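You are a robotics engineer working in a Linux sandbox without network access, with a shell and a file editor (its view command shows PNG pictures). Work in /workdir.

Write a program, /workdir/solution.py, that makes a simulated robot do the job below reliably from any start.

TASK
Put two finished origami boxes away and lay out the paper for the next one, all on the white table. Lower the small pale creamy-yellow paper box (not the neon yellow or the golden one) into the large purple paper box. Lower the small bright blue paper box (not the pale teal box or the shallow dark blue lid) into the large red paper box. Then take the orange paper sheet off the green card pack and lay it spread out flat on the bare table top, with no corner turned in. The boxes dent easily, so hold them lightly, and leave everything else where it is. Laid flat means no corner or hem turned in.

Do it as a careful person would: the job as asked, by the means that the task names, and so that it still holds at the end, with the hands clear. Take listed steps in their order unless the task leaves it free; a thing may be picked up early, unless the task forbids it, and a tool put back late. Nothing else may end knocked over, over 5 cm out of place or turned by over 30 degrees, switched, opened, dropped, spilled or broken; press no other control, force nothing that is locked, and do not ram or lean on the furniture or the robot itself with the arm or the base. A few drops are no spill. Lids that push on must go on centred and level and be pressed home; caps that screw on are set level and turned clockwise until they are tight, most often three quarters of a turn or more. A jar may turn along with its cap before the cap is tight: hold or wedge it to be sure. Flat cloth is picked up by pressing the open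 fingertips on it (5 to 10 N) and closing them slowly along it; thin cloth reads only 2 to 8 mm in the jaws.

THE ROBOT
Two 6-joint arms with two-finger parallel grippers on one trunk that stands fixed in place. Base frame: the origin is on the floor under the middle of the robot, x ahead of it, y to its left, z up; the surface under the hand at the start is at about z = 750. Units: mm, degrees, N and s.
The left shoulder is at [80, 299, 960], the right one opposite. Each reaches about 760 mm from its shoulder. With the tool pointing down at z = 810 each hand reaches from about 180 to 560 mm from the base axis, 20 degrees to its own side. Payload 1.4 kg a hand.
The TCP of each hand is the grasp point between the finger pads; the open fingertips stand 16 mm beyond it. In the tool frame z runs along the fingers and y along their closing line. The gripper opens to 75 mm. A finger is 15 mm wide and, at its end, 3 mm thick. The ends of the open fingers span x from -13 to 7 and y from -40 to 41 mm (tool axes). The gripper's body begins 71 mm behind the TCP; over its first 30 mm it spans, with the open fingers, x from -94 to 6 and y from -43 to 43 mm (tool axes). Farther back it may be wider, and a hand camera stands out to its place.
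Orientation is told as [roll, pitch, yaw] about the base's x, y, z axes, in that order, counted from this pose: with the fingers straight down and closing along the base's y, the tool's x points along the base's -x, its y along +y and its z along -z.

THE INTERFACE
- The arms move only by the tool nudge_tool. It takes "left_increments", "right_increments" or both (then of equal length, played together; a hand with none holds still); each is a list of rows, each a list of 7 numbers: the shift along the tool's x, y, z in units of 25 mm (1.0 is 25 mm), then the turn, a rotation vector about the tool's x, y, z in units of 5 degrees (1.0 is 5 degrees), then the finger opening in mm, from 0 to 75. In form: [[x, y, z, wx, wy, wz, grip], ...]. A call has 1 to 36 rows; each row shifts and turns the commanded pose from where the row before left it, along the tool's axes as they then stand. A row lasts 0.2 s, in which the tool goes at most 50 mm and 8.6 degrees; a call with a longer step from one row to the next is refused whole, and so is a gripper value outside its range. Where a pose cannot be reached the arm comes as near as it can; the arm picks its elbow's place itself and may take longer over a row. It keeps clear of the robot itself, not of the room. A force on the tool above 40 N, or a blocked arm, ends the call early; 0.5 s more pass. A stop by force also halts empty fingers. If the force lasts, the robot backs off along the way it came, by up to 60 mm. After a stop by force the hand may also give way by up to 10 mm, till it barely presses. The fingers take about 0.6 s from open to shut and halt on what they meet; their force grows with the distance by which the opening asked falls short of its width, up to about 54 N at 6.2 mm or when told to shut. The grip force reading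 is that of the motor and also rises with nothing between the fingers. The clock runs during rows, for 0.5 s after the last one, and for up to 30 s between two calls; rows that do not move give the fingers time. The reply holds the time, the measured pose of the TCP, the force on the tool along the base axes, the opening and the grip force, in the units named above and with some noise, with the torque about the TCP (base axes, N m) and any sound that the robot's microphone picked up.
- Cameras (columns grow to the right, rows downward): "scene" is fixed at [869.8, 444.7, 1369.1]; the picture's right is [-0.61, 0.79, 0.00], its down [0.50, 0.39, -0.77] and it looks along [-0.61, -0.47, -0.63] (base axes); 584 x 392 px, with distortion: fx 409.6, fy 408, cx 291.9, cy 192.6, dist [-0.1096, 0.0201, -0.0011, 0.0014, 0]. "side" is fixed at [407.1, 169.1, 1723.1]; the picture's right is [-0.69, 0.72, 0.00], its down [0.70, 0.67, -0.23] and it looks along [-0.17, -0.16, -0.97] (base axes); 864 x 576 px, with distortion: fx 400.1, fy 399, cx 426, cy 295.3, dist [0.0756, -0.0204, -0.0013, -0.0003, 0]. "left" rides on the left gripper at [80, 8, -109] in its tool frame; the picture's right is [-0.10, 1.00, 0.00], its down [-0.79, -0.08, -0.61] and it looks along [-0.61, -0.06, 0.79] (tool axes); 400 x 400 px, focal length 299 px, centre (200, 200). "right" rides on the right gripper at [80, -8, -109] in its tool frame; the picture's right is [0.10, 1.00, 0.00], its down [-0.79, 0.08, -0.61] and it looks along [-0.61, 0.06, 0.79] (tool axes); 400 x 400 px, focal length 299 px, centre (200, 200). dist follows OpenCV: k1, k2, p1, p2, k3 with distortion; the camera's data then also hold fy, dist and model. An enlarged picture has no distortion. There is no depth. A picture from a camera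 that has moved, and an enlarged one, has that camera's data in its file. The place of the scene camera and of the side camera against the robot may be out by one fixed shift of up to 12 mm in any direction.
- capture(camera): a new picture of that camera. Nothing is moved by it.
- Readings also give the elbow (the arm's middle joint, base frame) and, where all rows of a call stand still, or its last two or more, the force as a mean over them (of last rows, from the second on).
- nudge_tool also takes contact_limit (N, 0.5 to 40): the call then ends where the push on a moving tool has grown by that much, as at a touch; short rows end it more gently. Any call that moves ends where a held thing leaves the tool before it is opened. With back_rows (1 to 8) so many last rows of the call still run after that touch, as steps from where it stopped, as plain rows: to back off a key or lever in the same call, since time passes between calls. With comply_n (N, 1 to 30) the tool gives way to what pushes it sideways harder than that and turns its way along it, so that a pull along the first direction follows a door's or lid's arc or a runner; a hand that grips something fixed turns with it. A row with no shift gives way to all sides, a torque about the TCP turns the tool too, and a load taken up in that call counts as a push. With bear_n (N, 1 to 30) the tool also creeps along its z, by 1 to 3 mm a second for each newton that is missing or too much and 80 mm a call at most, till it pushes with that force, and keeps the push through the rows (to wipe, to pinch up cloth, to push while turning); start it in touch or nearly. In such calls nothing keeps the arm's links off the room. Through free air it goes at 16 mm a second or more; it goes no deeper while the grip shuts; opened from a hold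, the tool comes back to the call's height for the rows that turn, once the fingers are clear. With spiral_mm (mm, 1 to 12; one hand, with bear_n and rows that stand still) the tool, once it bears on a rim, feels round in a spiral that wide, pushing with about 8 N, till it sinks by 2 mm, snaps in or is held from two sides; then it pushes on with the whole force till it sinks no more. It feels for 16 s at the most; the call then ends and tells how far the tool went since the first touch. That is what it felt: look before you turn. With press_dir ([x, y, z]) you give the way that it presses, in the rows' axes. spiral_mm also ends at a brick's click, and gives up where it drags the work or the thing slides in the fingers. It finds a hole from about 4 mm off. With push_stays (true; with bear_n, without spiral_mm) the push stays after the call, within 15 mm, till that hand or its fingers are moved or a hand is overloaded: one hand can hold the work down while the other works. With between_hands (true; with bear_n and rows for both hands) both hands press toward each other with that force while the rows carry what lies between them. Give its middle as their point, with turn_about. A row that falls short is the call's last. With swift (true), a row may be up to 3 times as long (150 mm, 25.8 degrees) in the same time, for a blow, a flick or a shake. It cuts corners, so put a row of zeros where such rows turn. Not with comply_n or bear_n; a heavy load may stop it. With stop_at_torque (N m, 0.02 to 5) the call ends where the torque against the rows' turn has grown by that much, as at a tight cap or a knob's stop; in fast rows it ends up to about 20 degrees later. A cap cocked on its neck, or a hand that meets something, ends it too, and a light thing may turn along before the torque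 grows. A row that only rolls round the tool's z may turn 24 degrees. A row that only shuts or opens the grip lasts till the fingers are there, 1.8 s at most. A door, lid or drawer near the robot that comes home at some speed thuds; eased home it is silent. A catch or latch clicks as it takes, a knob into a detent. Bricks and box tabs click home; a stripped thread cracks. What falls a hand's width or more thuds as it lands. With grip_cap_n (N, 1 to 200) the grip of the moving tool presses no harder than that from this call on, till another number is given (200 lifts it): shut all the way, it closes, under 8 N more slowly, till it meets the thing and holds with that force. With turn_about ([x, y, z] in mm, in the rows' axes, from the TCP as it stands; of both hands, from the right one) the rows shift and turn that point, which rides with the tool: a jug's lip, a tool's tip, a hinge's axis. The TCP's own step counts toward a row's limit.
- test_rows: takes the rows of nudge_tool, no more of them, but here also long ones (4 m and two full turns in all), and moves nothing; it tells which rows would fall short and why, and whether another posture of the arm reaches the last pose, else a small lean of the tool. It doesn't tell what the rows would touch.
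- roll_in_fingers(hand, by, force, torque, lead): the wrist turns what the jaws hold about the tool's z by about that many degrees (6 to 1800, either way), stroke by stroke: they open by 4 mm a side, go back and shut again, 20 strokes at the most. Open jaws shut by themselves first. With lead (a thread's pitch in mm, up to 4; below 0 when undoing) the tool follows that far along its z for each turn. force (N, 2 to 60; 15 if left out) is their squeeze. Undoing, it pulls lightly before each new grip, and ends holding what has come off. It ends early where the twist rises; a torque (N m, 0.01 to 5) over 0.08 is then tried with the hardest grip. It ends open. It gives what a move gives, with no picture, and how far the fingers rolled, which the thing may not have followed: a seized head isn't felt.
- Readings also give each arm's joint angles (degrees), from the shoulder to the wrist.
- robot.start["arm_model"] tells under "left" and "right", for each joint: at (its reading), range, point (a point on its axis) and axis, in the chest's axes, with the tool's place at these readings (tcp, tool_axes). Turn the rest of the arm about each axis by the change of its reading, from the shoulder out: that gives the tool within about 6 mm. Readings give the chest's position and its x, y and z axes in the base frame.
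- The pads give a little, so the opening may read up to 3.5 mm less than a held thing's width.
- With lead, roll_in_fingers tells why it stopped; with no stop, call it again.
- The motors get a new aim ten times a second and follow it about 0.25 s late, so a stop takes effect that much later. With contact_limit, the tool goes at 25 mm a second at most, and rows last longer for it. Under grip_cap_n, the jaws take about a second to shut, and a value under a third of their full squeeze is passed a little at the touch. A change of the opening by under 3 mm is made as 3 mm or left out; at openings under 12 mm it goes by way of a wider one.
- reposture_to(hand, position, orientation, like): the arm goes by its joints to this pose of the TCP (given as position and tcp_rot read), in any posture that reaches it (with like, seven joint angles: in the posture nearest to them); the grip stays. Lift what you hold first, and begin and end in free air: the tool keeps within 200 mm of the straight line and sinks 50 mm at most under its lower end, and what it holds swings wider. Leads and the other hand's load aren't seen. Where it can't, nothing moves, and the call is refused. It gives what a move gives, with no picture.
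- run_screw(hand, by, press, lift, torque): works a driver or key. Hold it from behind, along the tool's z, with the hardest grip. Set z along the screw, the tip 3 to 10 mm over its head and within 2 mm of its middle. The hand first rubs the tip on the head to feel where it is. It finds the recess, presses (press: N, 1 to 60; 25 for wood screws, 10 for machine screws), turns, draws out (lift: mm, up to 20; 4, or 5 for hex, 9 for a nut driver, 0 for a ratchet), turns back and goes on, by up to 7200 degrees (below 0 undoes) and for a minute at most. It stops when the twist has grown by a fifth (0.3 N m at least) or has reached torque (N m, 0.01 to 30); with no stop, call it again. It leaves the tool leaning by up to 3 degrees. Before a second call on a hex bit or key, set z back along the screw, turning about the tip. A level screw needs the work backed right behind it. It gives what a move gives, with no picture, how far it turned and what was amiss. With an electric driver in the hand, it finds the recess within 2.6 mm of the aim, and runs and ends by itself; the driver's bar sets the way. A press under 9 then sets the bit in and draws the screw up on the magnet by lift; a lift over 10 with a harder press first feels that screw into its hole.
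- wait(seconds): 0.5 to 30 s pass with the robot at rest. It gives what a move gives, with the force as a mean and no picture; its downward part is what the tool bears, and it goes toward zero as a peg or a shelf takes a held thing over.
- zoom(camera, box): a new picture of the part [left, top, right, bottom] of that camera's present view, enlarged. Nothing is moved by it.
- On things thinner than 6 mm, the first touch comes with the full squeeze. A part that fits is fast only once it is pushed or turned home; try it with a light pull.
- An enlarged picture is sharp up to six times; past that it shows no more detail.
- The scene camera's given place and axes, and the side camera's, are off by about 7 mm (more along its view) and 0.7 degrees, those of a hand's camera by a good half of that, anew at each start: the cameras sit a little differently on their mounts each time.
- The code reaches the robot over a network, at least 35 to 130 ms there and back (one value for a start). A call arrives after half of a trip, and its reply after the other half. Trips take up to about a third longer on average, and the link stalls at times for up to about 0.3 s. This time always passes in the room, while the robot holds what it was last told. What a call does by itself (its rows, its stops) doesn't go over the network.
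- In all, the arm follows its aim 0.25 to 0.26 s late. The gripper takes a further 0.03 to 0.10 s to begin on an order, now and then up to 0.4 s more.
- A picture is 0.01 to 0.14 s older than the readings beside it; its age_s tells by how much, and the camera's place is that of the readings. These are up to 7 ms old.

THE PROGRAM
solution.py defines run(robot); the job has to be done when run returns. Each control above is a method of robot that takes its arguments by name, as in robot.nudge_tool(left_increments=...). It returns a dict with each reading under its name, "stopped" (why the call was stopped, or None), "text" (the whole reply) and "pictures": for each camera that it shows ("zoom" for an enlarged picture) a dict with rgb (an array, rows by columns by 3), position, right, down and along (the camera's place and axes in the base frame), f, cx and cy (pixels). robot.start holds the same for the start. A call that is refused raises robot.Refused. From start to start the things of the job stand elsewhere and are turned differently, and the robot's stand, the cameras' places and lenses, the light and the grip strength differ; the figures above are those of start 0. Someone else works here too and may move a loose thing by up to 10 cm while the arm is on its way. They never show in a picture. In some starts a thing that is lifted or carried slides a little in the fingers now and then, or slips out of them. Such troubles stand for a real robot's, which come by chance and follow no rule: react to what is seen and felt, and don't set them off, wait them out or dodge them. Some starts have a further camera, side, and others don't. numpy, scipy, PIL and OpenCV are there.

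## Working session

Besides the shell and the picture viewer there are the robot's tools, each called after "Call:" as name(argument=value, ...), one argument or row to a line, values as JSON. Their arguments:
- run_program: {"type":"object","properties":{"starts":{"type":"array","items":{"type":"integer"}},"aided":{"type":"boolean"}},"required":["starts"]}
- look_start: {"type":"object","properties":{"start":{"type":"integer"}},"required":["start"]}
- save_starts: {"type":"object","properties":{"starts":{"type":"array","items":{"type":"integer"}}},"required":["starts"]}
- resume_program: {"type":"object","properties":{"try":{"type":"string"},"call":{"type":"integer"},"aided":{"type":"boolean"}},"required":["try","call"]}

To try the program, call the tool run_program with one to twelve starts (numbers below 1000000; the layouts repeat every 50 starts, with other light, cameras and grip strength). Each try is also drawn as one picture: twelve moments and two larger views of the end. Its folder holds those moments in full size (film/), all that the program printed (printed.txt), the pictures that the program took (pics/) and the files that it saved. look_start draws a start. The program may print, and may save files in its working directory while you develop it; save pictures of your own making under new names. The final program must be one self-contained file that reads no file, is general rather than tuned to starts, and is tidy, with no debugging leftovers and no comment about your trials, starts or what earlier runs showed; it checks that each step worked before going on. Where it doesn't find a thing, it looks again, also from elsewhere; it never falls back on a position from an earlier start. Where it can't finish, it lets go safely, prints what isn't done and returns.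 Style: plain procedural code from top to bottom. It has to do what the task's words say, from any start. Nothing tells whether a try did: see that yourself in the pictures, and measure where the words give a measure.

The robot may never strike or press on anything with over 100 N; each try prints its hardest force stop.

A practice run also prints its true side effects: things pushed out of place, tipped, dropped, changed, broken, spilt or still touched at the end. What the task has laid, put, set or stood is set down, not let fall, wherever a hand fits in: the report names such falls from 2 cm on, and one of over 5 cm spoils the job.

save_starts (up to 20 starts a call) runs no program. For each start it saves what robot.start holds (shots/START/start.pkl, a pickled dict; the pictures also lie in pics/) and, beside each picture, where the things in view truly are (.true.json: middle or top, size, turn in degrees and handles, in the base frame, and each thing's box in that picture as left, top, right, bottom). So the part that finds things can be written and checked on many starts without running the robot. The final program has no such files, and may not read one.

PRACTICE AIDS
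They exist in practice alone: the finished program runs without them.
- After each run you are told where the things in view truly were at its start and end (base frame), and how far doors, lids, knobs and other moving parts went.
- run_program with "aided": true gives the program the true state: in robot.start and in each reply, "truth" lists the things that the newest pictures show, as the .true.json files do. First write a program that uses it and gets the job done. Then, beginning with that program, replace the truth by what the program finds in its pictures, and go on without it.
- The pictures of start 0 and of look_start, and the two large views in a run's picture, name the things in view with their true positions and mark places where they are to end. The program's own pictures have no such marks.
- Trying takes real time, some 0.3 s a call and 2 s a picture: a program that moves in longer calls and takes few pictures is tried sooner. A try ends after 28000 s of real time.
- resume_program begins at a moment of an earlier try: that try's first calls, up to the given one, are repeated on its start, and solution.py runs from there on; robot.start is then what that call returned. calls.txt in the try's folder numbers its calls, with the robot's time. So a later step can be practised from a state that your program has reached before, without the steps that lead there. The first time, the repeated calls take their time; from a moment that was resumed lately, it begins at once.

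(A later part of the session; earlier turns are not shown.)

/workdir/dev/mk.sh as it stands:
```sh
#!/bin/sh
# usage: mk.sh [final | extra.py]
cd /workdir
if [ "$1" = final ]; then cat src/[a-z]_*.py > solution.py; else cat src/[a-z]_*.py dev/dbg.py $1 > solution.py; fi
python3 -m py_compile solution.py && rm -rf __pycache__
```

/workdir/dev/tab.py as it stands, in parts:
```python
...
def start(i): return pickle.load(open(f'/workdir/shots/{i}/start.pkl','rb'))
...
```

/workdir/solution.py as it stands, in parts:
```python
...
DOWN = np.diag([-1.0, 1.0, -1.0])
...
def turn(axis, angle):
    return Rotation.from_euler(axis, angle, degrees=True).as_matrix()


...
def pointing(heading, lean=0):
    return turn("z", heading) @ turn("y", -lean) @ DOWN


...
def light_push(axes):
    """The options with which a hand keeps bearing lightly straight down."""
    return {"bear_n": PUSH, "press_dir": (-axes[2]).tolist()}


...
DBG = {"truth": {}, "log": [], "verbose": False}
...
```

View /workdir/runs/048_start4205/film.png

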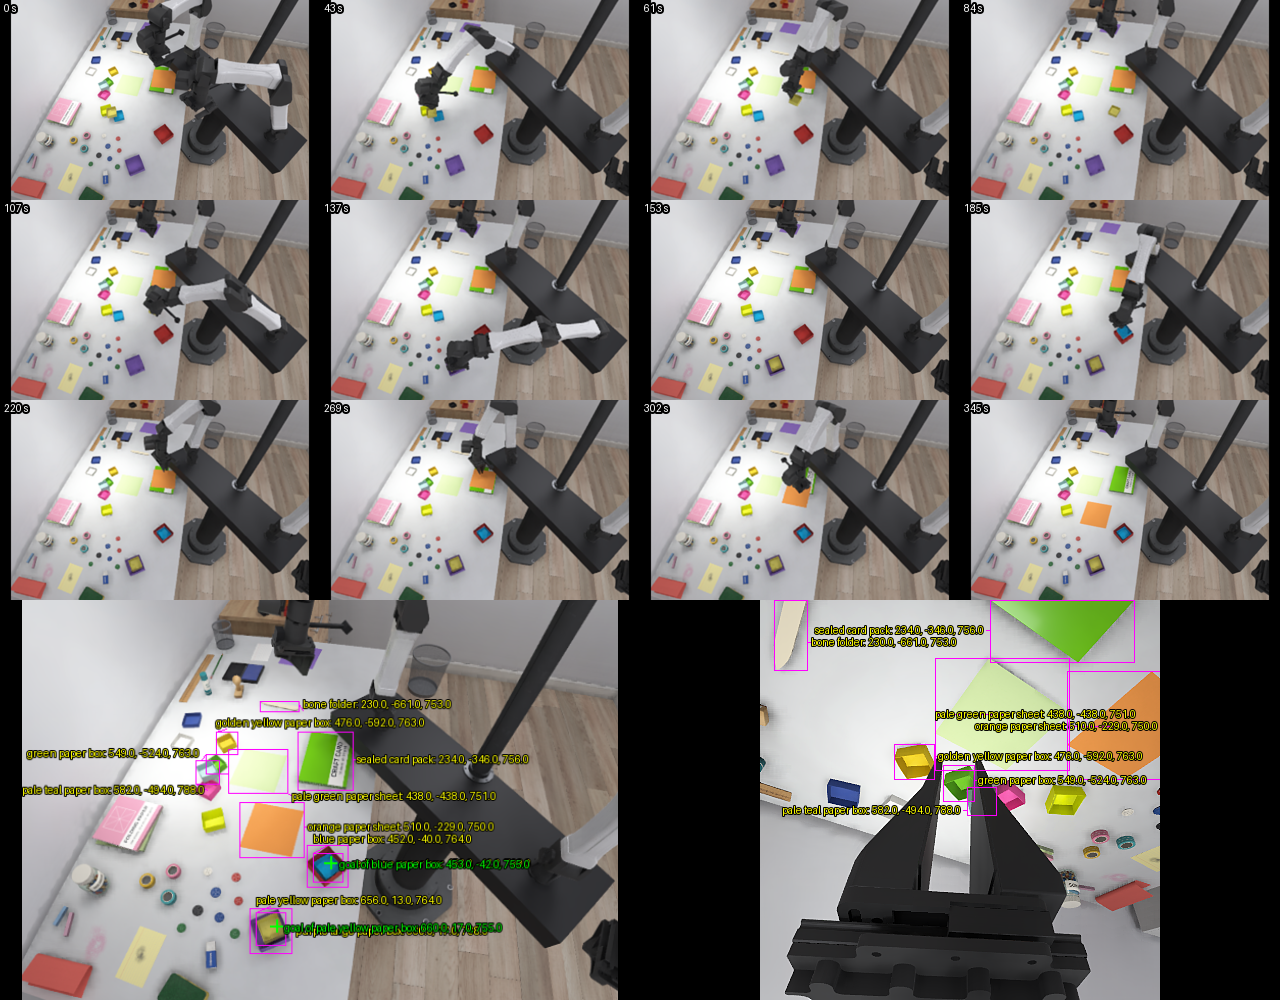

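```bash
cd /workdir && cp solution.py dev/solution_048.py && cat > dev/x_probe.py <<'E'

def run(robot):
    r = robot.start
    print({k: r[k] for k in r if k.startswith('right')})
    axes = turn("xyz", r["right_tcp_rot"]) @ DOWN
    for i in range(4):
        r = robot.nudge_tool(right_increments=[[0.0]*6+[16.0]]*10, bear_n=2, press_dir=(-axes[2]).tolist())
        print(r['text'])
E
cat src/[a-z]_*.py dev/x_probe.py > solution.py
```

```text
(no output)
```

Call:
resume_program(
  try="048_start4205",
  call=144,
)

```text
start 4205: the program ran to its end; ended at 237 s after 4 calls; force stops 0; side effects: card pack is still touched; picture: runs/049_start4205/film.png
truly, at the start (base frame, mm): pale yellow paper box middle [624.0, -297.0, 788.0], turned -110.0 degrees; purple large paper box middle [660.0, 17.0, 768.0], turned -11.0 degrees; blue paper box middle [600.0, -271.0, 763.0], turned -109.0 degrees; red large paper box middle [455.0, -37.0, 768.0], turned -178.0 degrees; orange paper sheet middle [233.0, -346.0, 763.0], its own corners [[226.0, -241.0, 763.0], [128.0, -354.0, 763.0], [241.0, -452.0, 763.0], [339.0, -339.0, 763.0]], 100% lying open; white craft table top [382.0, -382.0, 750.0], turned -135.0 degrees; sealed card pack middle [233.0, -346.0, 756.0], turned -135.0 degrees; pale green paper sheet middle [438.0, -438.0, 751.0], its own corners [[443.0, -332.0, 752.0], [332.0, -434.0, 754.0], [434.0, -544.0, 750.0], [544.0, -443.0, 750.0]], 100% lying open; pale teal paper box middle [582.0, -494.0, 788.0], turned -93.0 degrees; neon yellow paper box middle [642.0, -342.0, 763.0], turned -107.0 degrees
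truly, at the end (base frame, mm): pale yellow paper box middle [656.0, 13.0, 764.0], turned -11.0 degrees; purple large paper box middle [660.0, 17.0, 768.0], turned -11.0 degrees; blue paper box middle [452.0, -40.0, 764.0], turned -87.0 degrees; red large paper box middle [453.0, -42.0, 768.0], turned -175.0 degrees; orange paper sheet middle [233.0, -346.0, 763.0], its own corners [[226.0, -241.0, 763.0], [128.0, -354.0, 763.0], [241.0, -452.0, 763.0], [339.0, -339.0, 763.0]], 100% lying open; white craft table top [382.0, -382.0, 750.0], turned -135.0 degrees; sealed card pack middle [233.0, -346.0, 756.0], turned -135.0 degrees; pale green paper sheet middle [438.0, -438.0, 751.0], its own corners [[443.0, -332.0, 752.0], [332.0, -434.0, 754.0], [434.0, -544.0, 750.0], [544.0, -443.0, 750.0]], 100% lying open; bone folder middle [230.0, -661.0, 753.0], turned -51.0 degrees; golden yellow paper box middle [476.0, -592.0, 763.0], turned -180.0 degrees; green paper box middle [549.0, -524.0, 763.0], turned -166.0 degrees; pale teal paper box middle [582.0, -494.0, 788.0], turned -93.0 degrees; hot pink paper box middle [606.0, -452.0, 763.0], turned -152.0 degrees; neon yellow paper box middle [639.0, -342.0, 763.0], turned -107.0 degrees; rubber stamp middle [318.0, -813.0, 789.0], turned -125.0 degrees
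.0, 0.0, 0.0], [0.0, 1.0, 0.0], [0.0, 0.0, 1.0]]
time_s: 232.2
left_position: [250.7, 437.1, 1059.3]
left_tcp_rot: [-0.6, -13.0, 20.5]
left_force: [0.3, -0.6, -0.3]
left_mean force: [-0.41, -0.62, -0.41]
left_moment: [0.04, 0.05, 0.01]
left_grip_width: 25.7
left_grip_force: 0.0
left_joint angles: [-35.7, -7.4, 0.0, 92.2, 82.7, 86.0, -14.9]
left_elbow: [49.0, 292.1, 1222.0]
right_position: [227.7, -389.9, 780.0]
right_tcp_rot: [0.3, -0.1, -90.4]
right_force: [-1.7, -0.6, 4.4]
right_mean force: [-0.78, -0.69, 3.52]
right_moment: [0.02, 0.07, 0.0]
right_grip_width: 16.0
right_grip_force: 0.1
right_joint angles: [-38.7, 8.8, 0.0, 147.7, 23.2, 89.9, 51.7]
right_elbow: [107.0, -338.0, 1221.1]
right joints allow a turn about the tool's z of: [20.0, -190.0]
chest position: [-0.2, 0.1, 960.0]
chest axes: [[1.0, 0.0, 0.0], [0.0, 1.0, 0.0], [0.0, 0.0, 1.0]]
time_s: 234.8
left_position: [250.7, 437.1, 1059.3]
left_tcp_rot: [-0.6, -13.0, 20.5]
left_force: [-0.3, -0.3, -0.6]
left_mean force: [-0.31, -0.86, -0.75]
left_moment: [0.02, 0.02, 0.0]
left_grip_width: 25.7
left_grip_force: 0.1
left_joint angles: [-35.7, -7.4, 0.0, 92.2, 82.7, 86.0, -14.9]
left_elbow: [49.0, 292.1, 1222.0]
right_position: [227.7, -389.9, 779.9]
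right_tcp_rot: [0.3, -0.1, -90.4]
right_force: [-1.3, 0.6, 6.6]
right_mean force: [-1.53, -0.41, 5.9]
right_moment: [-0.03, 0.04, 0.02]
right_grip_width: 16.0
right_grip_force: 0.5
right_joint angles: [-38.7, 8.8, 0.0, 147.7, 23.2, 89.9, 51.7]
right_elbow: [107.0, -338.0, 1221.1]
right joints allow a turn about the tool's z of: [20.0, -190.0]
chest position: [-0.2, 0.1, 960.0]
chest axes: [[1.0, 0.0, 0.0], [0.0, 1.0, -0.0001], [0.0, 0.0001, 1.0]]
time_s: 237.3
left_position: [250.7, 437.1, 1059.3]
left_tcp_rot: [-0.6, -13.0, 20.5]
left_force: [-0.5, -0.8, -0.8]
left_mean force: [-0.5, -0.76, -0.75]
left_moment: [0.01, -0.01, 0.03]
left_grip_width: 25.7
left_grip_force: 0.1
left_joint angles: [-35.7, -7.4, 0.0, 92.2, 82.7, 86.0, -14.9]
left_elbow: [49.0, 292.1, 1222.0]
right_position: [227.8, -389.9, 779.9]
right_tcp_rot: [0.3, -0.1, -90.4]
right_force: [-0.6, 0.1, 5.3]
right_mean force: [-1.46, -0.66, 5.97]
right_moment: [0.0, 0.06, 0.05]
right_grip_width: 16.0
right_grip_force: 0.2
right_joint angles: [-38.7, 8.8, 0.0, 147.7, 23.2, 89.9, 51.7]
right_elbow: [107.0, -338.0, 1221.1]
right joints allow a turn about the tool's z of: [20.0, -190.0]
chest position: [-0.2, 0.1, 960.0]
chest axes: [[1.0, 0.0, 0.0001], [0.0, 1.0, -0.0001], [-0.0001, 0.0001, 1.0]]
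```

```bash
cd /workdir && cat > dev/x_probe.py <<'E'

def run(robot):
    r = robot.start
    print(r['arm_model']['right']['range'] if 'arm_model' in r else None)
    print({k: r[k] for k in r if k.startswith('right')})
    axes = pointing(-90, 0)
    for i in range(3):
        r = robot.nudge_tool(right_increments=[[0.0]*6+[16.0]]*10, **light_push(axes))
        print(r['stopped'], {k: r[k] for k in r if k.startswith('right')})
E
cat src/[a-z]_*.py dev/x_probe.py > solution.py; python3 -c "
import pickle,glob
f=sorted(glob.glob('shots/*/start.pkl'))[0]
s=pickle.load(open(f,'rb')); print(s['arm_model']['right']['range'])"
```

```text
[[-148.0, 173.0], [-88.0, 118.0], [0.0, 0.0], [2.0, 175.0], [-88.0, 88.0], [2.0, 178.0], [-118.0, 118.0]]
```

Call:
resume_program(
  try="048_start4205",
  call=146,
)

```text
start 4205: the program ran to its end; ended at 240 s after 3 calls; force stops 1, the hardest at 40 N; side effects: sheet orange is still touched; picture: runs/050_start4205/film.png
truly, at the start (base frame, mm): pale yellow paper box middle [624.0, -297.0, 788.0], turned -110.0 degrees; purple large paper box middle [660.0, 17.0, 768.0], turned -11.0 degrees; blue paper box middle [600.0, -271.0, 763.0], turned -109.0 degrees; red large paper box middle [455.0, -37.0, 768.0], turned -178.0 degrees; orange paper sheet middle [233.0, -346.0, 763.0], its own corners [[226.0, -241.0, 763.0], [128.0, -354.0, 763.0], [241.0, -452.0, 763.0], [339.0, -339.0, 763.0]], 100% lying open; white craft table top [382.0, -382.0, 750.0], turned -135.0 degrees; sealed card pack middle [233.0, -346.0, 756.0], turned -135.0 degrees; pale green paper sheet middle [438.0, -438.0, 751.0], its own corners [[443.0, -332.0, 752.0], [332.0, -434.0, 754.0], [434.0, -544.0, 750.0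], [544.0, -443.0, 750.0]], 100% lying open; pale teal paper box middle [582.0, -494.0, 788.0], turned -93.0 degrees; neon yellow paper box middle [642.0, -342.0, 763.0], turned -107.0 degrees
truly, at the end (base frame, mm): pale yellow paper box middle [656.0, 13.0, 764.0], turned -11.0 degrees; purple large paper box middle [660.0, 17.0, 768.0], turned -11.0 degrees; blue paper box middle [452.0, -40.0, 764.0], turned -87.0 degrees; red large paper box middle [453.0, -42.0, 768.0], turned -175.0 degrees; orange paper sheet middle [238.0, -347.0, 763.0], its own corners [[240.0, -241.0, 763.0], [132.0, -346.0, 763.0], [237.0, -453.0, 763.0], [344.0, -348.0, 763.0]], 100% lying open; white craft table top [382.0, -382.0, 750.0], turned -135.0 degrees; sealed card pack middle [233.0, -346.0, 756.0], turned -135.0 degrees; pale green paper sheet middle [438.0, -438.0, 751.0], its own corners [[443.0, -332.0, 752.0], [332.0, -434.0, 754.0], [434.0, -544.0, 750.0], [544.0, -443.0, 750.0]], 100% lying open; bone folder middle [230.0, -661.0, 753.0], turned -51.0 degrees; golden yellow paper box middle [476.0, -592.0, 763.0], turned -180.0 degrees; green paper box middle [549.0, -524.0, 763.0], turned -166.0 degrees; pale teal paper box middle [582.0, -494.0, 788.0], turned -93.0 degrees; hot pink paper box middle [606.0, -452.0, 763.0], turned -152.0 degrees; neon yellow paper box middle [639.0, -342.0, 763.0], turned -107.0 degrees; rubber stamp middle [318.0, -813.0, 789.0], turned -125.0 degrees
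[[-148.0, 173.0], [-88.0, 118.0], [0.0, 0.0], [2.0, 175.0], [-88.0, 88.0], [2.0, 178.0], [-118.0, 118.0]]
{'right_position': [228.5, -390.8, 781.5], 'right_tcp_rot': [0.4, -0.1, -90.4], 'right_force': [1.2, -1.3, -0.4], 'right_mean force': [-0.88, -0.67, 3.38], 'right_moment': [-0.02, -0.01, 0.01], 'right_grip_width': 16.0, 'right_grip_force': 0.1, 'right_joint angles': [-38.8, 8.6, 0.0, 147.4, 23.6, 89.9, 51.6], 'right_elbow': [106.1, -337.0, 1221.0], "right joints allow a turn about the tool's z of": [20.0, -190.0]}
None {'right_position': [229.4, -391.3, 780.6], 'right_tcp_rot': [0.6, -0.2, -90.4], 'right_force': [-1.0, 0.9, 6.1], 'right_mean force': [-0.59, 0.17, 4.81], 'right_moment': [-0.02, 0.09, 0.01], 'right_grip_width': 16.0, 'right_grip_force': 0.2, 'right_joint angles': [-38.8, 8.7, 0.0, 147.4, 23.3, 89.8, 51.6], 'right_elbow': [107.0, -337.7, 1220.9], "right joints allow a turn about the tool's z of": [20.0, -190.0]}
None {'right_position': [229.5, -391.3, 780.6], 'right_tcp_rot': [0.6, -0.2, -90.4], 'right_force': [-0.8, 0.5, 5.0], 'right_mean force': [-0.65, 0.26, 5.8], 'right_moment': [-0.02, 0.1, 0.02], 'right_grip_width': 16.0, 'right_grip_force': 0.0, 'right_joint angles': [-38.8, 8.7, 0.0, 147.4, 23.3, 89.8, 51.6], 'right_elbow': [107.0, -337.7, 1220.9], "right joints allow a turn about the tool's z of": [20.0, -190.0]}
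None {'right_position': [229.5, -391.2, 780.6], 'right_tcp_rot': [0.6, -0.2, -90.4], 'right_force': [-1.0, 0.2, 5.7], 'right_mean force': [-0.79, 0.09, 5.79], 'right_moment': [-0.01, 0.09, -0.01], 'right_grip_width': 16.0, 'right_grip_force': 0.0, 'right_joint angles': [-38.8, 8.7, 0.0, 147.4, 23.3, 89.8, 51.6], 'right_elbow': [107.0, -337.7, 1220.9], "right joints allow a turn about the tool's z of": [20.0, -190.0]}
```

```bash
cd /workdir && sh dev/mk.sh final && cat src/c_vis.py src/d_find.py
```

```text
# ---------------------------------------------------------------- pictures

def develop(picture):
    """Add colours measured against the white of the table to a picture."""
    rgb = cv2.GaussianBlur(picture["rgb"].astype(np.float32), (0, 0), 0.7)
    top = rgb.max(2)
    grey = (top - rgb.min(2) < 0.22 * top) & (top < 250)
    white = np.full(3, 200, np.float32)
    if grey.any():
        white = np.median(rgb[grey & (top >= np.percentile(top[grey], 70))], 0)
    even = rgb / white * (white.mean() / max(white.mean(), 110))
    hue, saturation, value = cv2.split(cv2.cvtColor(even, cv2.COLOR_RGB2HSV))
    saturation[rgb.min(2) > 248] = 0
    return dict(picture, fixed=True, even=even, hue=hue, saturation=saturation, value=value,
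                axes=np.array([picture["right"], picture["down"], picture["along"]]).T,
                focus=np.array([picture["f"], picture.get("fy", picture["f"])]),
                centre=np.array([picture["cx"], picture["cy"]]) - 0.5)


def limb_points(bot, hand):
    """Points strung along an arm and its hand."""
    arm, (tip, axes) = bot["arm"][hand], tool(bot, hand)
    wrist = tip + axes @ arm["wrist"]
    joints = [arm["foot"] - UP * 80, arm["foot"], np.array(bot["reading"][hand + "_elbow"]),
              wrist - axes[:, 2] * arm["last"], tip + axes @ [-35, 0, -50]]
    return np.vstack([np.linspace(a, b, 7) for a, b in zip(joints, joints[1:])]
                     + [tip + axes @ [45, 0, -125]])


def look(bot, camera, part=None):
    """A new picture, or an enlarged part of one, with what is known about its camera."""
    if part is None:
        picture = develop(bot["robot"].capture(camera=camera)["pictures"][camera])
    else:
        picture = develop(bot["robot"].zoom(camera=camera, box=part)["pictures"]["zoom"])
    picture.update(camera=camera, fixed=camera not in HANDS)
    picture["limbs"] = np.vstack([limb_points(bot, hand) for hand in HANDS if hand != camera])
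    if camera in HANDS:
        picture["position"] = picture["position"] - tool(bot, camera)[1] @ bot["mount"][camera]
    return picture


def look_at(bot, camera, point, radius):
    """An enlarged picture of the table round a point from a fixed camera, or None."""
    whole = bot["lens"][camera]
    rim = [point + radius * turn("z", angle)[:, 0] for angle in range(0, 360, 30)]
    pixels, size = project(whole, np.array(rim)), whole["hue"].shape[::-1]
    low, high = np.clip(pixels.min(0), 0, size), np.clip(pixels.max(0), 0, size)
    if (high - low).min() > 40:
        return look(bot, camera, [int(value) for value in (*low, *high)])
    return None


def project(picture, points):
    """The pixels at which points in the base frame appear."""
    local = (points - picture["position"]) @ picture["axes"]
    x, y = (local[..., k] / np.maximum(local[..., 2], 1) for k in (0, 1))
    if "dist" in picture:
        k1, k2, p1, p2 = picture["dist"][:4]
        r2 = np.minimum(x * x + y * y, 2.5)
        radial = 1 + k1 * r2 + k2 * r2 * r2
        x, y = (x * radial + 2 * p1 * x * y + p2 * (r2 + 2 * x * x),
                y * radial + 2 * p2 * x * y + p1 * (r2 + 2 * y * y))
    return np.stack([x, y], -1) * picture["focus"] + picture["centre"]


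def ground(picture, pixel, height):
    """The point at a given height that a pixel shows."""
    flat = (pixel - picture["centre"]) / picture["focus"]
    if "dist" in picture:
        flat = cv2.undistortPoints(flat.reshape(1, 1, 2), np.eye(3), np.array(picture["dist"]))
    ray = picture["axes"] @ [*flat.ravel(), 1]
    return picture["position"] + ray * (height - picture["position"][2]) / min(ray[2], -0.01)


def sample(image, pixels):
    return cv2.remap(image, np.clip(pixels, -9, 9999).astype(np.float32), None, cv2.INTER_LINEAR)


def polygon(shape, pixels):
    """A mask of the convex hull of some pixels."""
    mask = np.zeros(shape, np.uint8)
    hull = cv2.convexHull(np.round(np.clip(pixels, -9999, 9999) * 4).astype(np.int32))
    return cv2.fillConvexPoly(mask, hull, 1, shift=2) > 0


def area(pixels):
    return max(cv2.contourArea(cv2.convexHull(pixels.astype(np.float32))), 1)


def despeckle(mask):
    return cv2.morphologyEx(mask.astype(np.uint8), cv2.MORPH_OPEN, np.ones((3, 3))) > 0


def grow(mask, pixels):
    return cv2.dilate(mask.astype(np.uint8), np.ones((2 * pixels + 1,) * 2)) > 0


def without_crumbs(mask):
    parts = ndimage.label(mask, np.ones((3, 3)))[0]
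    return mask & (np.bincount(parts.ravel()) > 4)[parts]


def dull(picture, value, chroma):
    """Where a picture is dark and grey, as the robot's own parts are."""
    return (picture["value"] < value) & (picture["saturation"] * picture["value"] < chroma)


def coloured(picture, name):
    hue, tolerance, least, most = COLOUR[name]
    off, saturation = wrap(picture["hue"] - hue), picture["saturation"]
    if name == "pale yellow":
        most = most - 0.03 * np.maximum(off, 0)  # neon yellow is greener and stronger
    return ((np.abs(off) < tolerance) & (saturation > least) & (saturation <= most)
            & (saturation * picture["value"] > 0.07))


def evidence(picture, name, behind=()):
    """Per pixel: 1 for the thing's colour, 0 where it may be hidden, else -1."""
    hidden = dull(picture, 0.42, 0.07)
    for other in behind:
        hidden |= coloured(picture, other)
    own = coloured(picture, name)
    signs = np.where(own, 1, ndimage.binary_fill_holes(own) - 1)
    return np.where(grow(despeckle(hidden), 2), 0, signs).astype(np.float32)


def mount_error(picture, tip, axes):
    """The camera's shift on its mount, by the open fingertips; None if they are unclear."""
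    tips = tip + np.array([[10, -39, -2], [10, 39, -2]]) @ axes.T
    dark = despeckle(dull(picture, 0.55, 0.14))
    parts = ndimage.label(dark)[0]
    fingers = np.isin(parts, parts[-1][dark[-1]])
    seen = []
    for u, v in project(picture, tips).round().astype(int):
        rows, columns = np.nonzero(fingers[v - 35:v + 35, u - 35:u + 35])
        if len(rows) == 0:
            return None
        seen.append([u - 35 + columns[rows < rows.min() + 4].mean(), v - 35.5 + rows.min()])
    shift = np.zeros(3)
    for _ in range(4):
        misses = [(project(picture, tips + axes @ (shift + nudge)) - seen).ravel()
                  for nudge in np.vstack([np.zeros(3), np.eye(3)])]
        shift -= np.linalg.lstsq((misses[1:] - misses[0]).T, misses[0], rcond=None)[0]
    return shift if np.linalg.norm(misses[0]) < 2.5 and np.abs(shift).max() < 15 else None


# ---------------------------------------------------------------- outlines

def trace(picture, signs, name, at, axes, reach):
    """Points on the model's outline, their normals, and the edge seen near each."""
    body = CORNERS * SIZE[name]
    pixels = project(picture, at + body @ axes.T)
    hull = cv2.convexHull(pixels.astype(np.float32), returnPoints=False).ravel()
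    points, normals = [], []
    for a, b in zip(hull, np.roll(hull, -1)):
        run = pixels[b] - pixels[a]
        count = int(min(np.linalg.norm(body[b] - body[a]) / 3, np.linalg.norm(run) / 2))
        for share in np.linspace(0.06, 0.94, count):
            points.append(body[a] + share * (body[b] - body[a]))
            normals.append(np.array([run[1], -run[0]]) / np.linalg.norm(run))
    if not points:
        return np.zeros((0, 3)), np.zeros((0, 2)), np.zeros((0, 2))
    points, normals = np.array(points), np.array(normals)
    edges = project(picture, at + points @ axes.T)
    offsets = np.arange(-reach - 3, reach + 4)
    profiles = sample(signs, edges[:, None] + offsets[:, None] * normals[:, None])
    drop = ndimage.correlate1d(profiles, [1, 1, 1, 0, -1, -1, -1], axis=1)[:, 3:-3]
    best = np.argmax(drop - 0.3 * np.abs(offsets[3:-3]) / reach, axis=1)
    edges = edges + (best - reach)[:, None] * normals
    # The edge lies where the colour is halfway between the inside and the outside.
    offsets = np.arange(-3, 3.1, 0.5)
    colours = sample(picture["even"], edges[:, None] + offsets[:, None] * normals[:, None])
    colours = colours - colours[:, -2:].mean(1, keepdims=True)
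    inside = colours[:, :2].mean(1, keepdims=True)
    shares = np.clip((colours * inside).sum(2) / ((inside ** 2).sum(2) + 1e-6), 0, 1)
    edges = edges + (shares.sum(1) / 2 - 3.25)[:, None] * normals
    clear = drop.max(1) > 4
    return points[clear], normals[clear], edges[clear]


def refine(picture, signs, name, at, axes, spread):
    """Fit a thing's outline. spread: how far its pose may be off, along and about its axes."""
    scale = picture["f"] / np.linalg.norm(at - picture["position"])
    stiffness = np.diag(1 / np.square(spread, dtype=float))
    change = np.zeros(6)

    def pose(change):
        return at + axes @ change[:3], axes @ spin(change[3:])

    def misses(change):
        place, turned = pose(change)
        pixels = project(picture, place + points @ turned.T)
        return ((pixels - edges) * normals).sum(1) / max(scale, 0.5)

    for reach in (12, 8, 5, 3, 3):
        points, normals, edges = trace(picture, signs, name, *pose(change), int(reach * scale) + 2)
        for _ in range(3):
            miss = misses(change)
            slopes = np.array([misses(change + 0.1 * e) - miss for e in np.eye(6)]) / 0.1
            weighted = slopes * 0.45 / (1 + (4 * miss / reach) ** 2)
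            change = change - np.linalg.solve(weighted @ slopes.T + stiffness,
                                              weighted @ miss + stiffness @ change)
    return rate(picture, signs, name, *pose(change))


def rate(picture, signs, name, at, axes):
    """A thing at a pose, with how well its outline matches and how much of it is seen."""
    pixels = project(picture, corners(name, at, axes))
    inside = polygon(signs.shape, pixels)
    around = grow(inside, max(3, int(0.1 * np.sqrt(area(pixels))))) & ~inside
    found = despeckle(signs > 0)
    hits = (found & inside).sum()
    claims = (inside & (signs != 0)).sum() + 2 * (found & around).sum()
    return {"name": name, "at": at, "axes": axes,
            "match": hits / max(claims, 1), "seen": hits / area(pixels)}


def look_alike(picture, signs, box):
    """True for a flat sheet of a box's colour, and for the golden or neon yellow box.

    A sheet has no shading. The other yellows are stronger, though glare washes them out.
    """
    inside = polygon(signs.shape, project(picture, corners(box["name"], box["at"], box["axes"])))
    core = despeckle(signs > 0) & ~grow(~inside, 1)
    if not core.any():
        return True
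    value = picture["value"][core]
    dim, bright = np.percentile(value, (10, 90))
    strength = np.median(picture["saturation"][core] + (value - 1) / 4)
    return bright < 1.13 * dim or (box["name"] == "pale yellow" and strength > 0.66)


def align(picture, signs, name, at, choices):
    """Slide a thing's silhouette over the picture for each of some axes; keep the best."""
    pixels = project(picture, corners(name, at, choices[0]))
    middle, zoom = pixels.mean(0), 40 / np.ptp(pixels, axis=0).max()
    patch = cv2.warpAffine(signs, np.c_[zoom * np.eye(2), 50 - zoom * middle], (101, 101))
    results = []
    for axes in choices:
        shape = polygon((61, 61), (project(picture, corners(name, at, axes)) - middle) * zoom + 30)
        scores = cv2.matchTemplate(patch, shape.astype(np.float32), cv2.TM_CCORR)
        _, score, _, corner = cv2.minMaxLoc(scores)
        results.append((score, axes, (np.array(corner) - 20) / zoom))
    _, axes, shift = max(results, key=lambda result: result[0])
    centre = corners(name, at, axes).mean(0)
    return at + ground(picture, project(picture, centre) + shift, centre[2]) - centre, axes


def merit(thing):
    return thing["match"] * np.sqrt(thing["seen"]) if thing and thing["match"] > 0.72 else 0


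def locate(picture, name, height, near=(0, 0), radius=950, behind=(), leeway=8):
    """The best fit of a thing that stands at about a given height, or None."""
    signs = evidence(picture, name, behind)
    _, _, stats, middles = cv2.connectedComponentsWithStats(despeckle(signs > 0).astype(np.uint8))
    half = UP * SIZE[name][2] / 2
    headings = [turn("z", angle) for angle in range(0, 90, 10)]
    slant = 0.7 if picture["fixed"] else 3
    fits = [None]
    for size, middle in zip(stats[1:, 4], middles[1:]):
        at = ground(picture, middle, height + half[2]) - half
        share = size / area(project(picture, corners(name, at, np.eye(3))))
        if apart(at, near) < radius and 0.15 < share < 2.2:
            for _ in range(2):
                at, axes = align(picture, signs, name, at, headings)
            fit = refine(picture, signs, name, at, axes, (40, 40, leeway, slant, slant, 30))
            if name not in BOXES or not look_alike(picture, signs, fit):
                fits.append(fit)
    return max(fits, key=merit)


def follow(picture, thing, behind=()):
    """Find a thing again at or near its last pose, or None.

    To a hand, a box may seem well above or below the place that other cameras give it.
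    """
    name, at, signs = thing["name"], thing["at"], evidence(picture, thing["name"], behind)
    fit = refine(picture, signs, name, at, thing["axes"], (10, 10, 6, 2, 2, 10))
    for shift in (0, -20, 20) if name in BOXES and not picture["fixed"] else (0,):
        if fit["match"] < 0.88 or (fit["seen"] < 0.5 and not shift):
            other = locate(picture, name, at[2] + shift, at, 160, behind, leeway=15)
            if merit(other) > 1.03 * merit(fit):
                fit = other
    return fit if merit(fit) > 0.45 else None


# ---------------------------------------------------------------- finding things

def calibrate_hands(bot):
    """Measure each hand camera against its fingertips, from a second place if need be."""
    for hand in HANDS:
        picture = develop(bot["reading_at_start"]["pictures"][hand])
        for outward in (0, 60, 120):
            if outward or bot["grip"][hand] < OPEN - 1:
                park(bot, hand, outward)
                set_fingers(bot, hand, OPEN)
                picture = look(bot, hand)
            shift = mount_error(picture, *tool(bot, hand))
            if shift is not None:
                bot["mount"][hand] = shift
                break


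def others(name):
    return [other for other in BOXES if other != name]


def best_of(pictures, name):
    """The best sighting of a thing; the fixed cameras place it better from afar."""
    height = TABLE + (13 if name in ("pale yellow", "sheet") else 0)
    behind = others(name) if name in BOXES else ()
    best, worth = None, 0
    for picture in pictures:
        thing = locate(picture, name, height, behind=behind)
        if merit(thing) * (1 if picture["fixed"] else 0.85) > worth:
            best, worth = thing, merit(thing) * (1 if picture["fixed"] else 0.85)
    return best


def overview(bot):
    """Pictures from the fixed cameras with the hands parked; notes where the boxes are."""
    for hand in HANDS:
        park(bot, hand)
    pictures = [look(bot, camera) for camera in bot["lens"]]
    sightings = [best_of(pictures, name) for name in BOXES]
    bot["things"] = {thing["name"]: thing for thing in sightings if thing}
    return pictures


def find(bot, name, pictures):
    """A thing as the pictures show it, else as a search with the hands does; or None."""
    thing = best_of(pictures, name)
    for (x, y, heading), hand in itertools.product(LOOKOUTS, HANDS):
        if merit(thing) > 0.48:
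            break
        side = 1 if hand == "left" else -1
        go_to(bot, hand, np.array([x, side * y, TABLE + 210]), pointing(side * heading, 12), OPEN)
        views = [look(bot, camera) for camera in (hand, *bot["lens"])]
        thing = max(thing, best_of(views, name), key=merit)
    return thing


def close_views(bot, point, radius):
    """Yield lists of pictures round a point: the fixed cameras', then some from a hand."""
    pictures = [look_at(bot, camera, point, radius) for camera in bot["lens"]]
    yield [picture for picture in pictures if picture]
    poses = []
    for hand, heading, lean in itertools.product(HANDS, range(-150, 180, 30), (-12, 0, 12, 24)):
        axes = pointing(heading, lean)
        tip = point + axes @ CAMERA * min(radius, 220) / -CAMERA[2]
        poses.append((strain(bot["arm"][hand], tip, axes)[0] + lean / 40, heading, hand, tip, axes))
    for _ in range(2):
        cost, heading, hand, tip, axes = min(poses, key=lambda pose: pose[0])
        poses = [pose for pose in poses if abs(wrap(pose[1] - heading)) > 45]
        if np.isfinite(cost) and go_to(bot, hand, tip, axes, OPEN):
            yield [look(bot, hand)]


def find_again(bot, box, pictures):
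    """A box seen before: in the overview, else in enlarged pictures, else by a search."""
    name = box["name"]
    seen = bot["things"].get(name)
    if seen is None or apart(seen["at"], box["at"]) > 50:
        closer = next(close_views(bot, box["at"] + UP * 20, 110))
        seen = max([None] + [follow(picture, box, others(name)) for picture in closer], key=merit)
    return seen or find(bot, name, pictures)


def in_sight(picture, points):
    """Which points a picture shows, leaving out those behind the robot or seen too flat."""
    eye = picture["position"]
    rays = points - eye
    rays /= np.linalg.norm(rays, axis=-1, keepdims=True)
    clear = sample(np.ones(picture["hue"].shape, np.float32), project(picture, points)) > 0.99
    clear &= rays @ picture["axes"][:, 2] > 0.5
    clear &= rays[..., 2] < (-0.3 if picture["fixed"] else -0.6)
    for height in np.linspace(*BEAM[:, 2], 4):
        hit = (eye + rays * (height - eye[2]) / np.minimum(rays[..., 2:], -0.01))[..., :2]
        clear &= ~((hit > BEAM[0, :2] - 15) & (hit < BEAM[1, :2] + 15)).all(-1)
    limbs = picture["limbs"] - eye
    distance = np.linalg.norm(limbs, axis=1)
    return clear & (rays @ limbs.T < np.sqrt(np.maximum(distance ** 2 - 75 ** 2, 0))).all(-1)


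def table_map(pictures, points):
    """Two masks over a grid: where bare table was seen, and where anything else was.

    The first picture that shows a place decides. Grey edges beside a coloured thing
    are its shadow; elsewhere they belong to something white.
    """
    bare, taken = np.zeros((2, *points.shape[:2]), bool)
    for picture in pictures:
        brightness = np.log(np.maximum(cv2.GaussianBlur(picture["value"], (0, 0), 0.8), 0.05))
        robot = dull(picture, 0.35, 0.07) if picture["fixed"] else dull(picture, 0.5, 0.16)
        masks = (cv2.morphologyEx(brightness, cv2.MORPH_GRADIENT, np.ones((3, 3))) > 0.07,
                 cv2.GaussianBlur(picture["saturation"], (0, 0), 1.0) > 0.085, grow(robot, 3))
        pixels = project(picture, points)
        rough, tinted, dark = (sample(mask.astype(np.float32), pixels) > 0.5 for mask in masks)
        tinted = without_crumbs(tinted)
        other = tinted | without_crumbs(rough & ~grow(tinted, 4))
        known = in_sight(picture, points) & ~(dark | bare | taken)
        bare |= known & ~other
        taken |= known & other
    return bare, taken
```

```bash
cd /workdir && awk 'length>100' solution.py | wc -l; python3 -m pyflakes solution.py 2>&1 | head; python3 - <<'E'
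import ast,re
src=open('solution.py').read()
t=ast.parse(src)
names=[n.name for n in t.body if isinstance(n,ast.FunctionDef)]
for n in t.body:
    if isinstance(n,ast.Assign):
        for x in n.targets:
            names+= [e.id for e in ast.walk(x) if isinstance(e,ast.Name)]
print([n for n in names if len(re.findall(r'\b'+n+r'\b',src))<2])
print(re.findall(r'open\(|pickle|truth|DBG|dlog|import \w+',src))
E
grep -n "#" solution.py | grep -v -- "-----"; grep -n "print(" solution.py
```

```text
0
python3.13: No module named pyflakes
[]
['import itertools', 'import cv2', 'import numpy', 'import ndimage', 'import Rotation']
23:# The things: length, width, height; hue, its tolerance, least and most saturation.
34:# The robot: its hand in tool axes from the fingertips, and the beam under its arms.
45:# Where the left hand looks for what the fixed cameras miss: x, y and heading.
48:# Finger openings, and how the boxes are handled.
56:# The push of pressing fingertips in N, and the places on the sheet where they may press.
60:# Headings and leans of the pressing hand; leaning back, it reaches closer to the beam.
63:# The side of a cell in maps of the table, and of a step in planning the sheet's way.
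464:        most = most - 0.03 * np.maximum(off, 0)  # neon yellow is greener and stronger
522:    # The edge lies where the colour is halfway between the inside and the outside.
242:            print(f"The {hand} hand: {trouble}")
1047:            print(f"The {origin['name']} box is no longer in the fingers.")
1122:            print(f"The {large} box is nowhere to be seen.")
1134:            print(f"The {name} box is nowhere to be seen.")
1140:                print(f"No arm can bring the {name} box to the {large} one.")
1150:                print(f"The {name} box did not come up with the fingers.")
1404:            print("The orange sheet is nowhere to be seen.")
1412:            print("No way was found to slide the sheet to a bare spot.")
1440:            print(f"Not done: the {name} box is not in the {large} box.")
1442:        print("Not done: the orange sheet does not lie flat on the bare table.")
```

```bash
cd /workdir && md5sum solution.py && cp solution.py dev/final_v1.py
```

```text
57fff037fff3bdc1ff88823acaa0b6e3  solution.py
```

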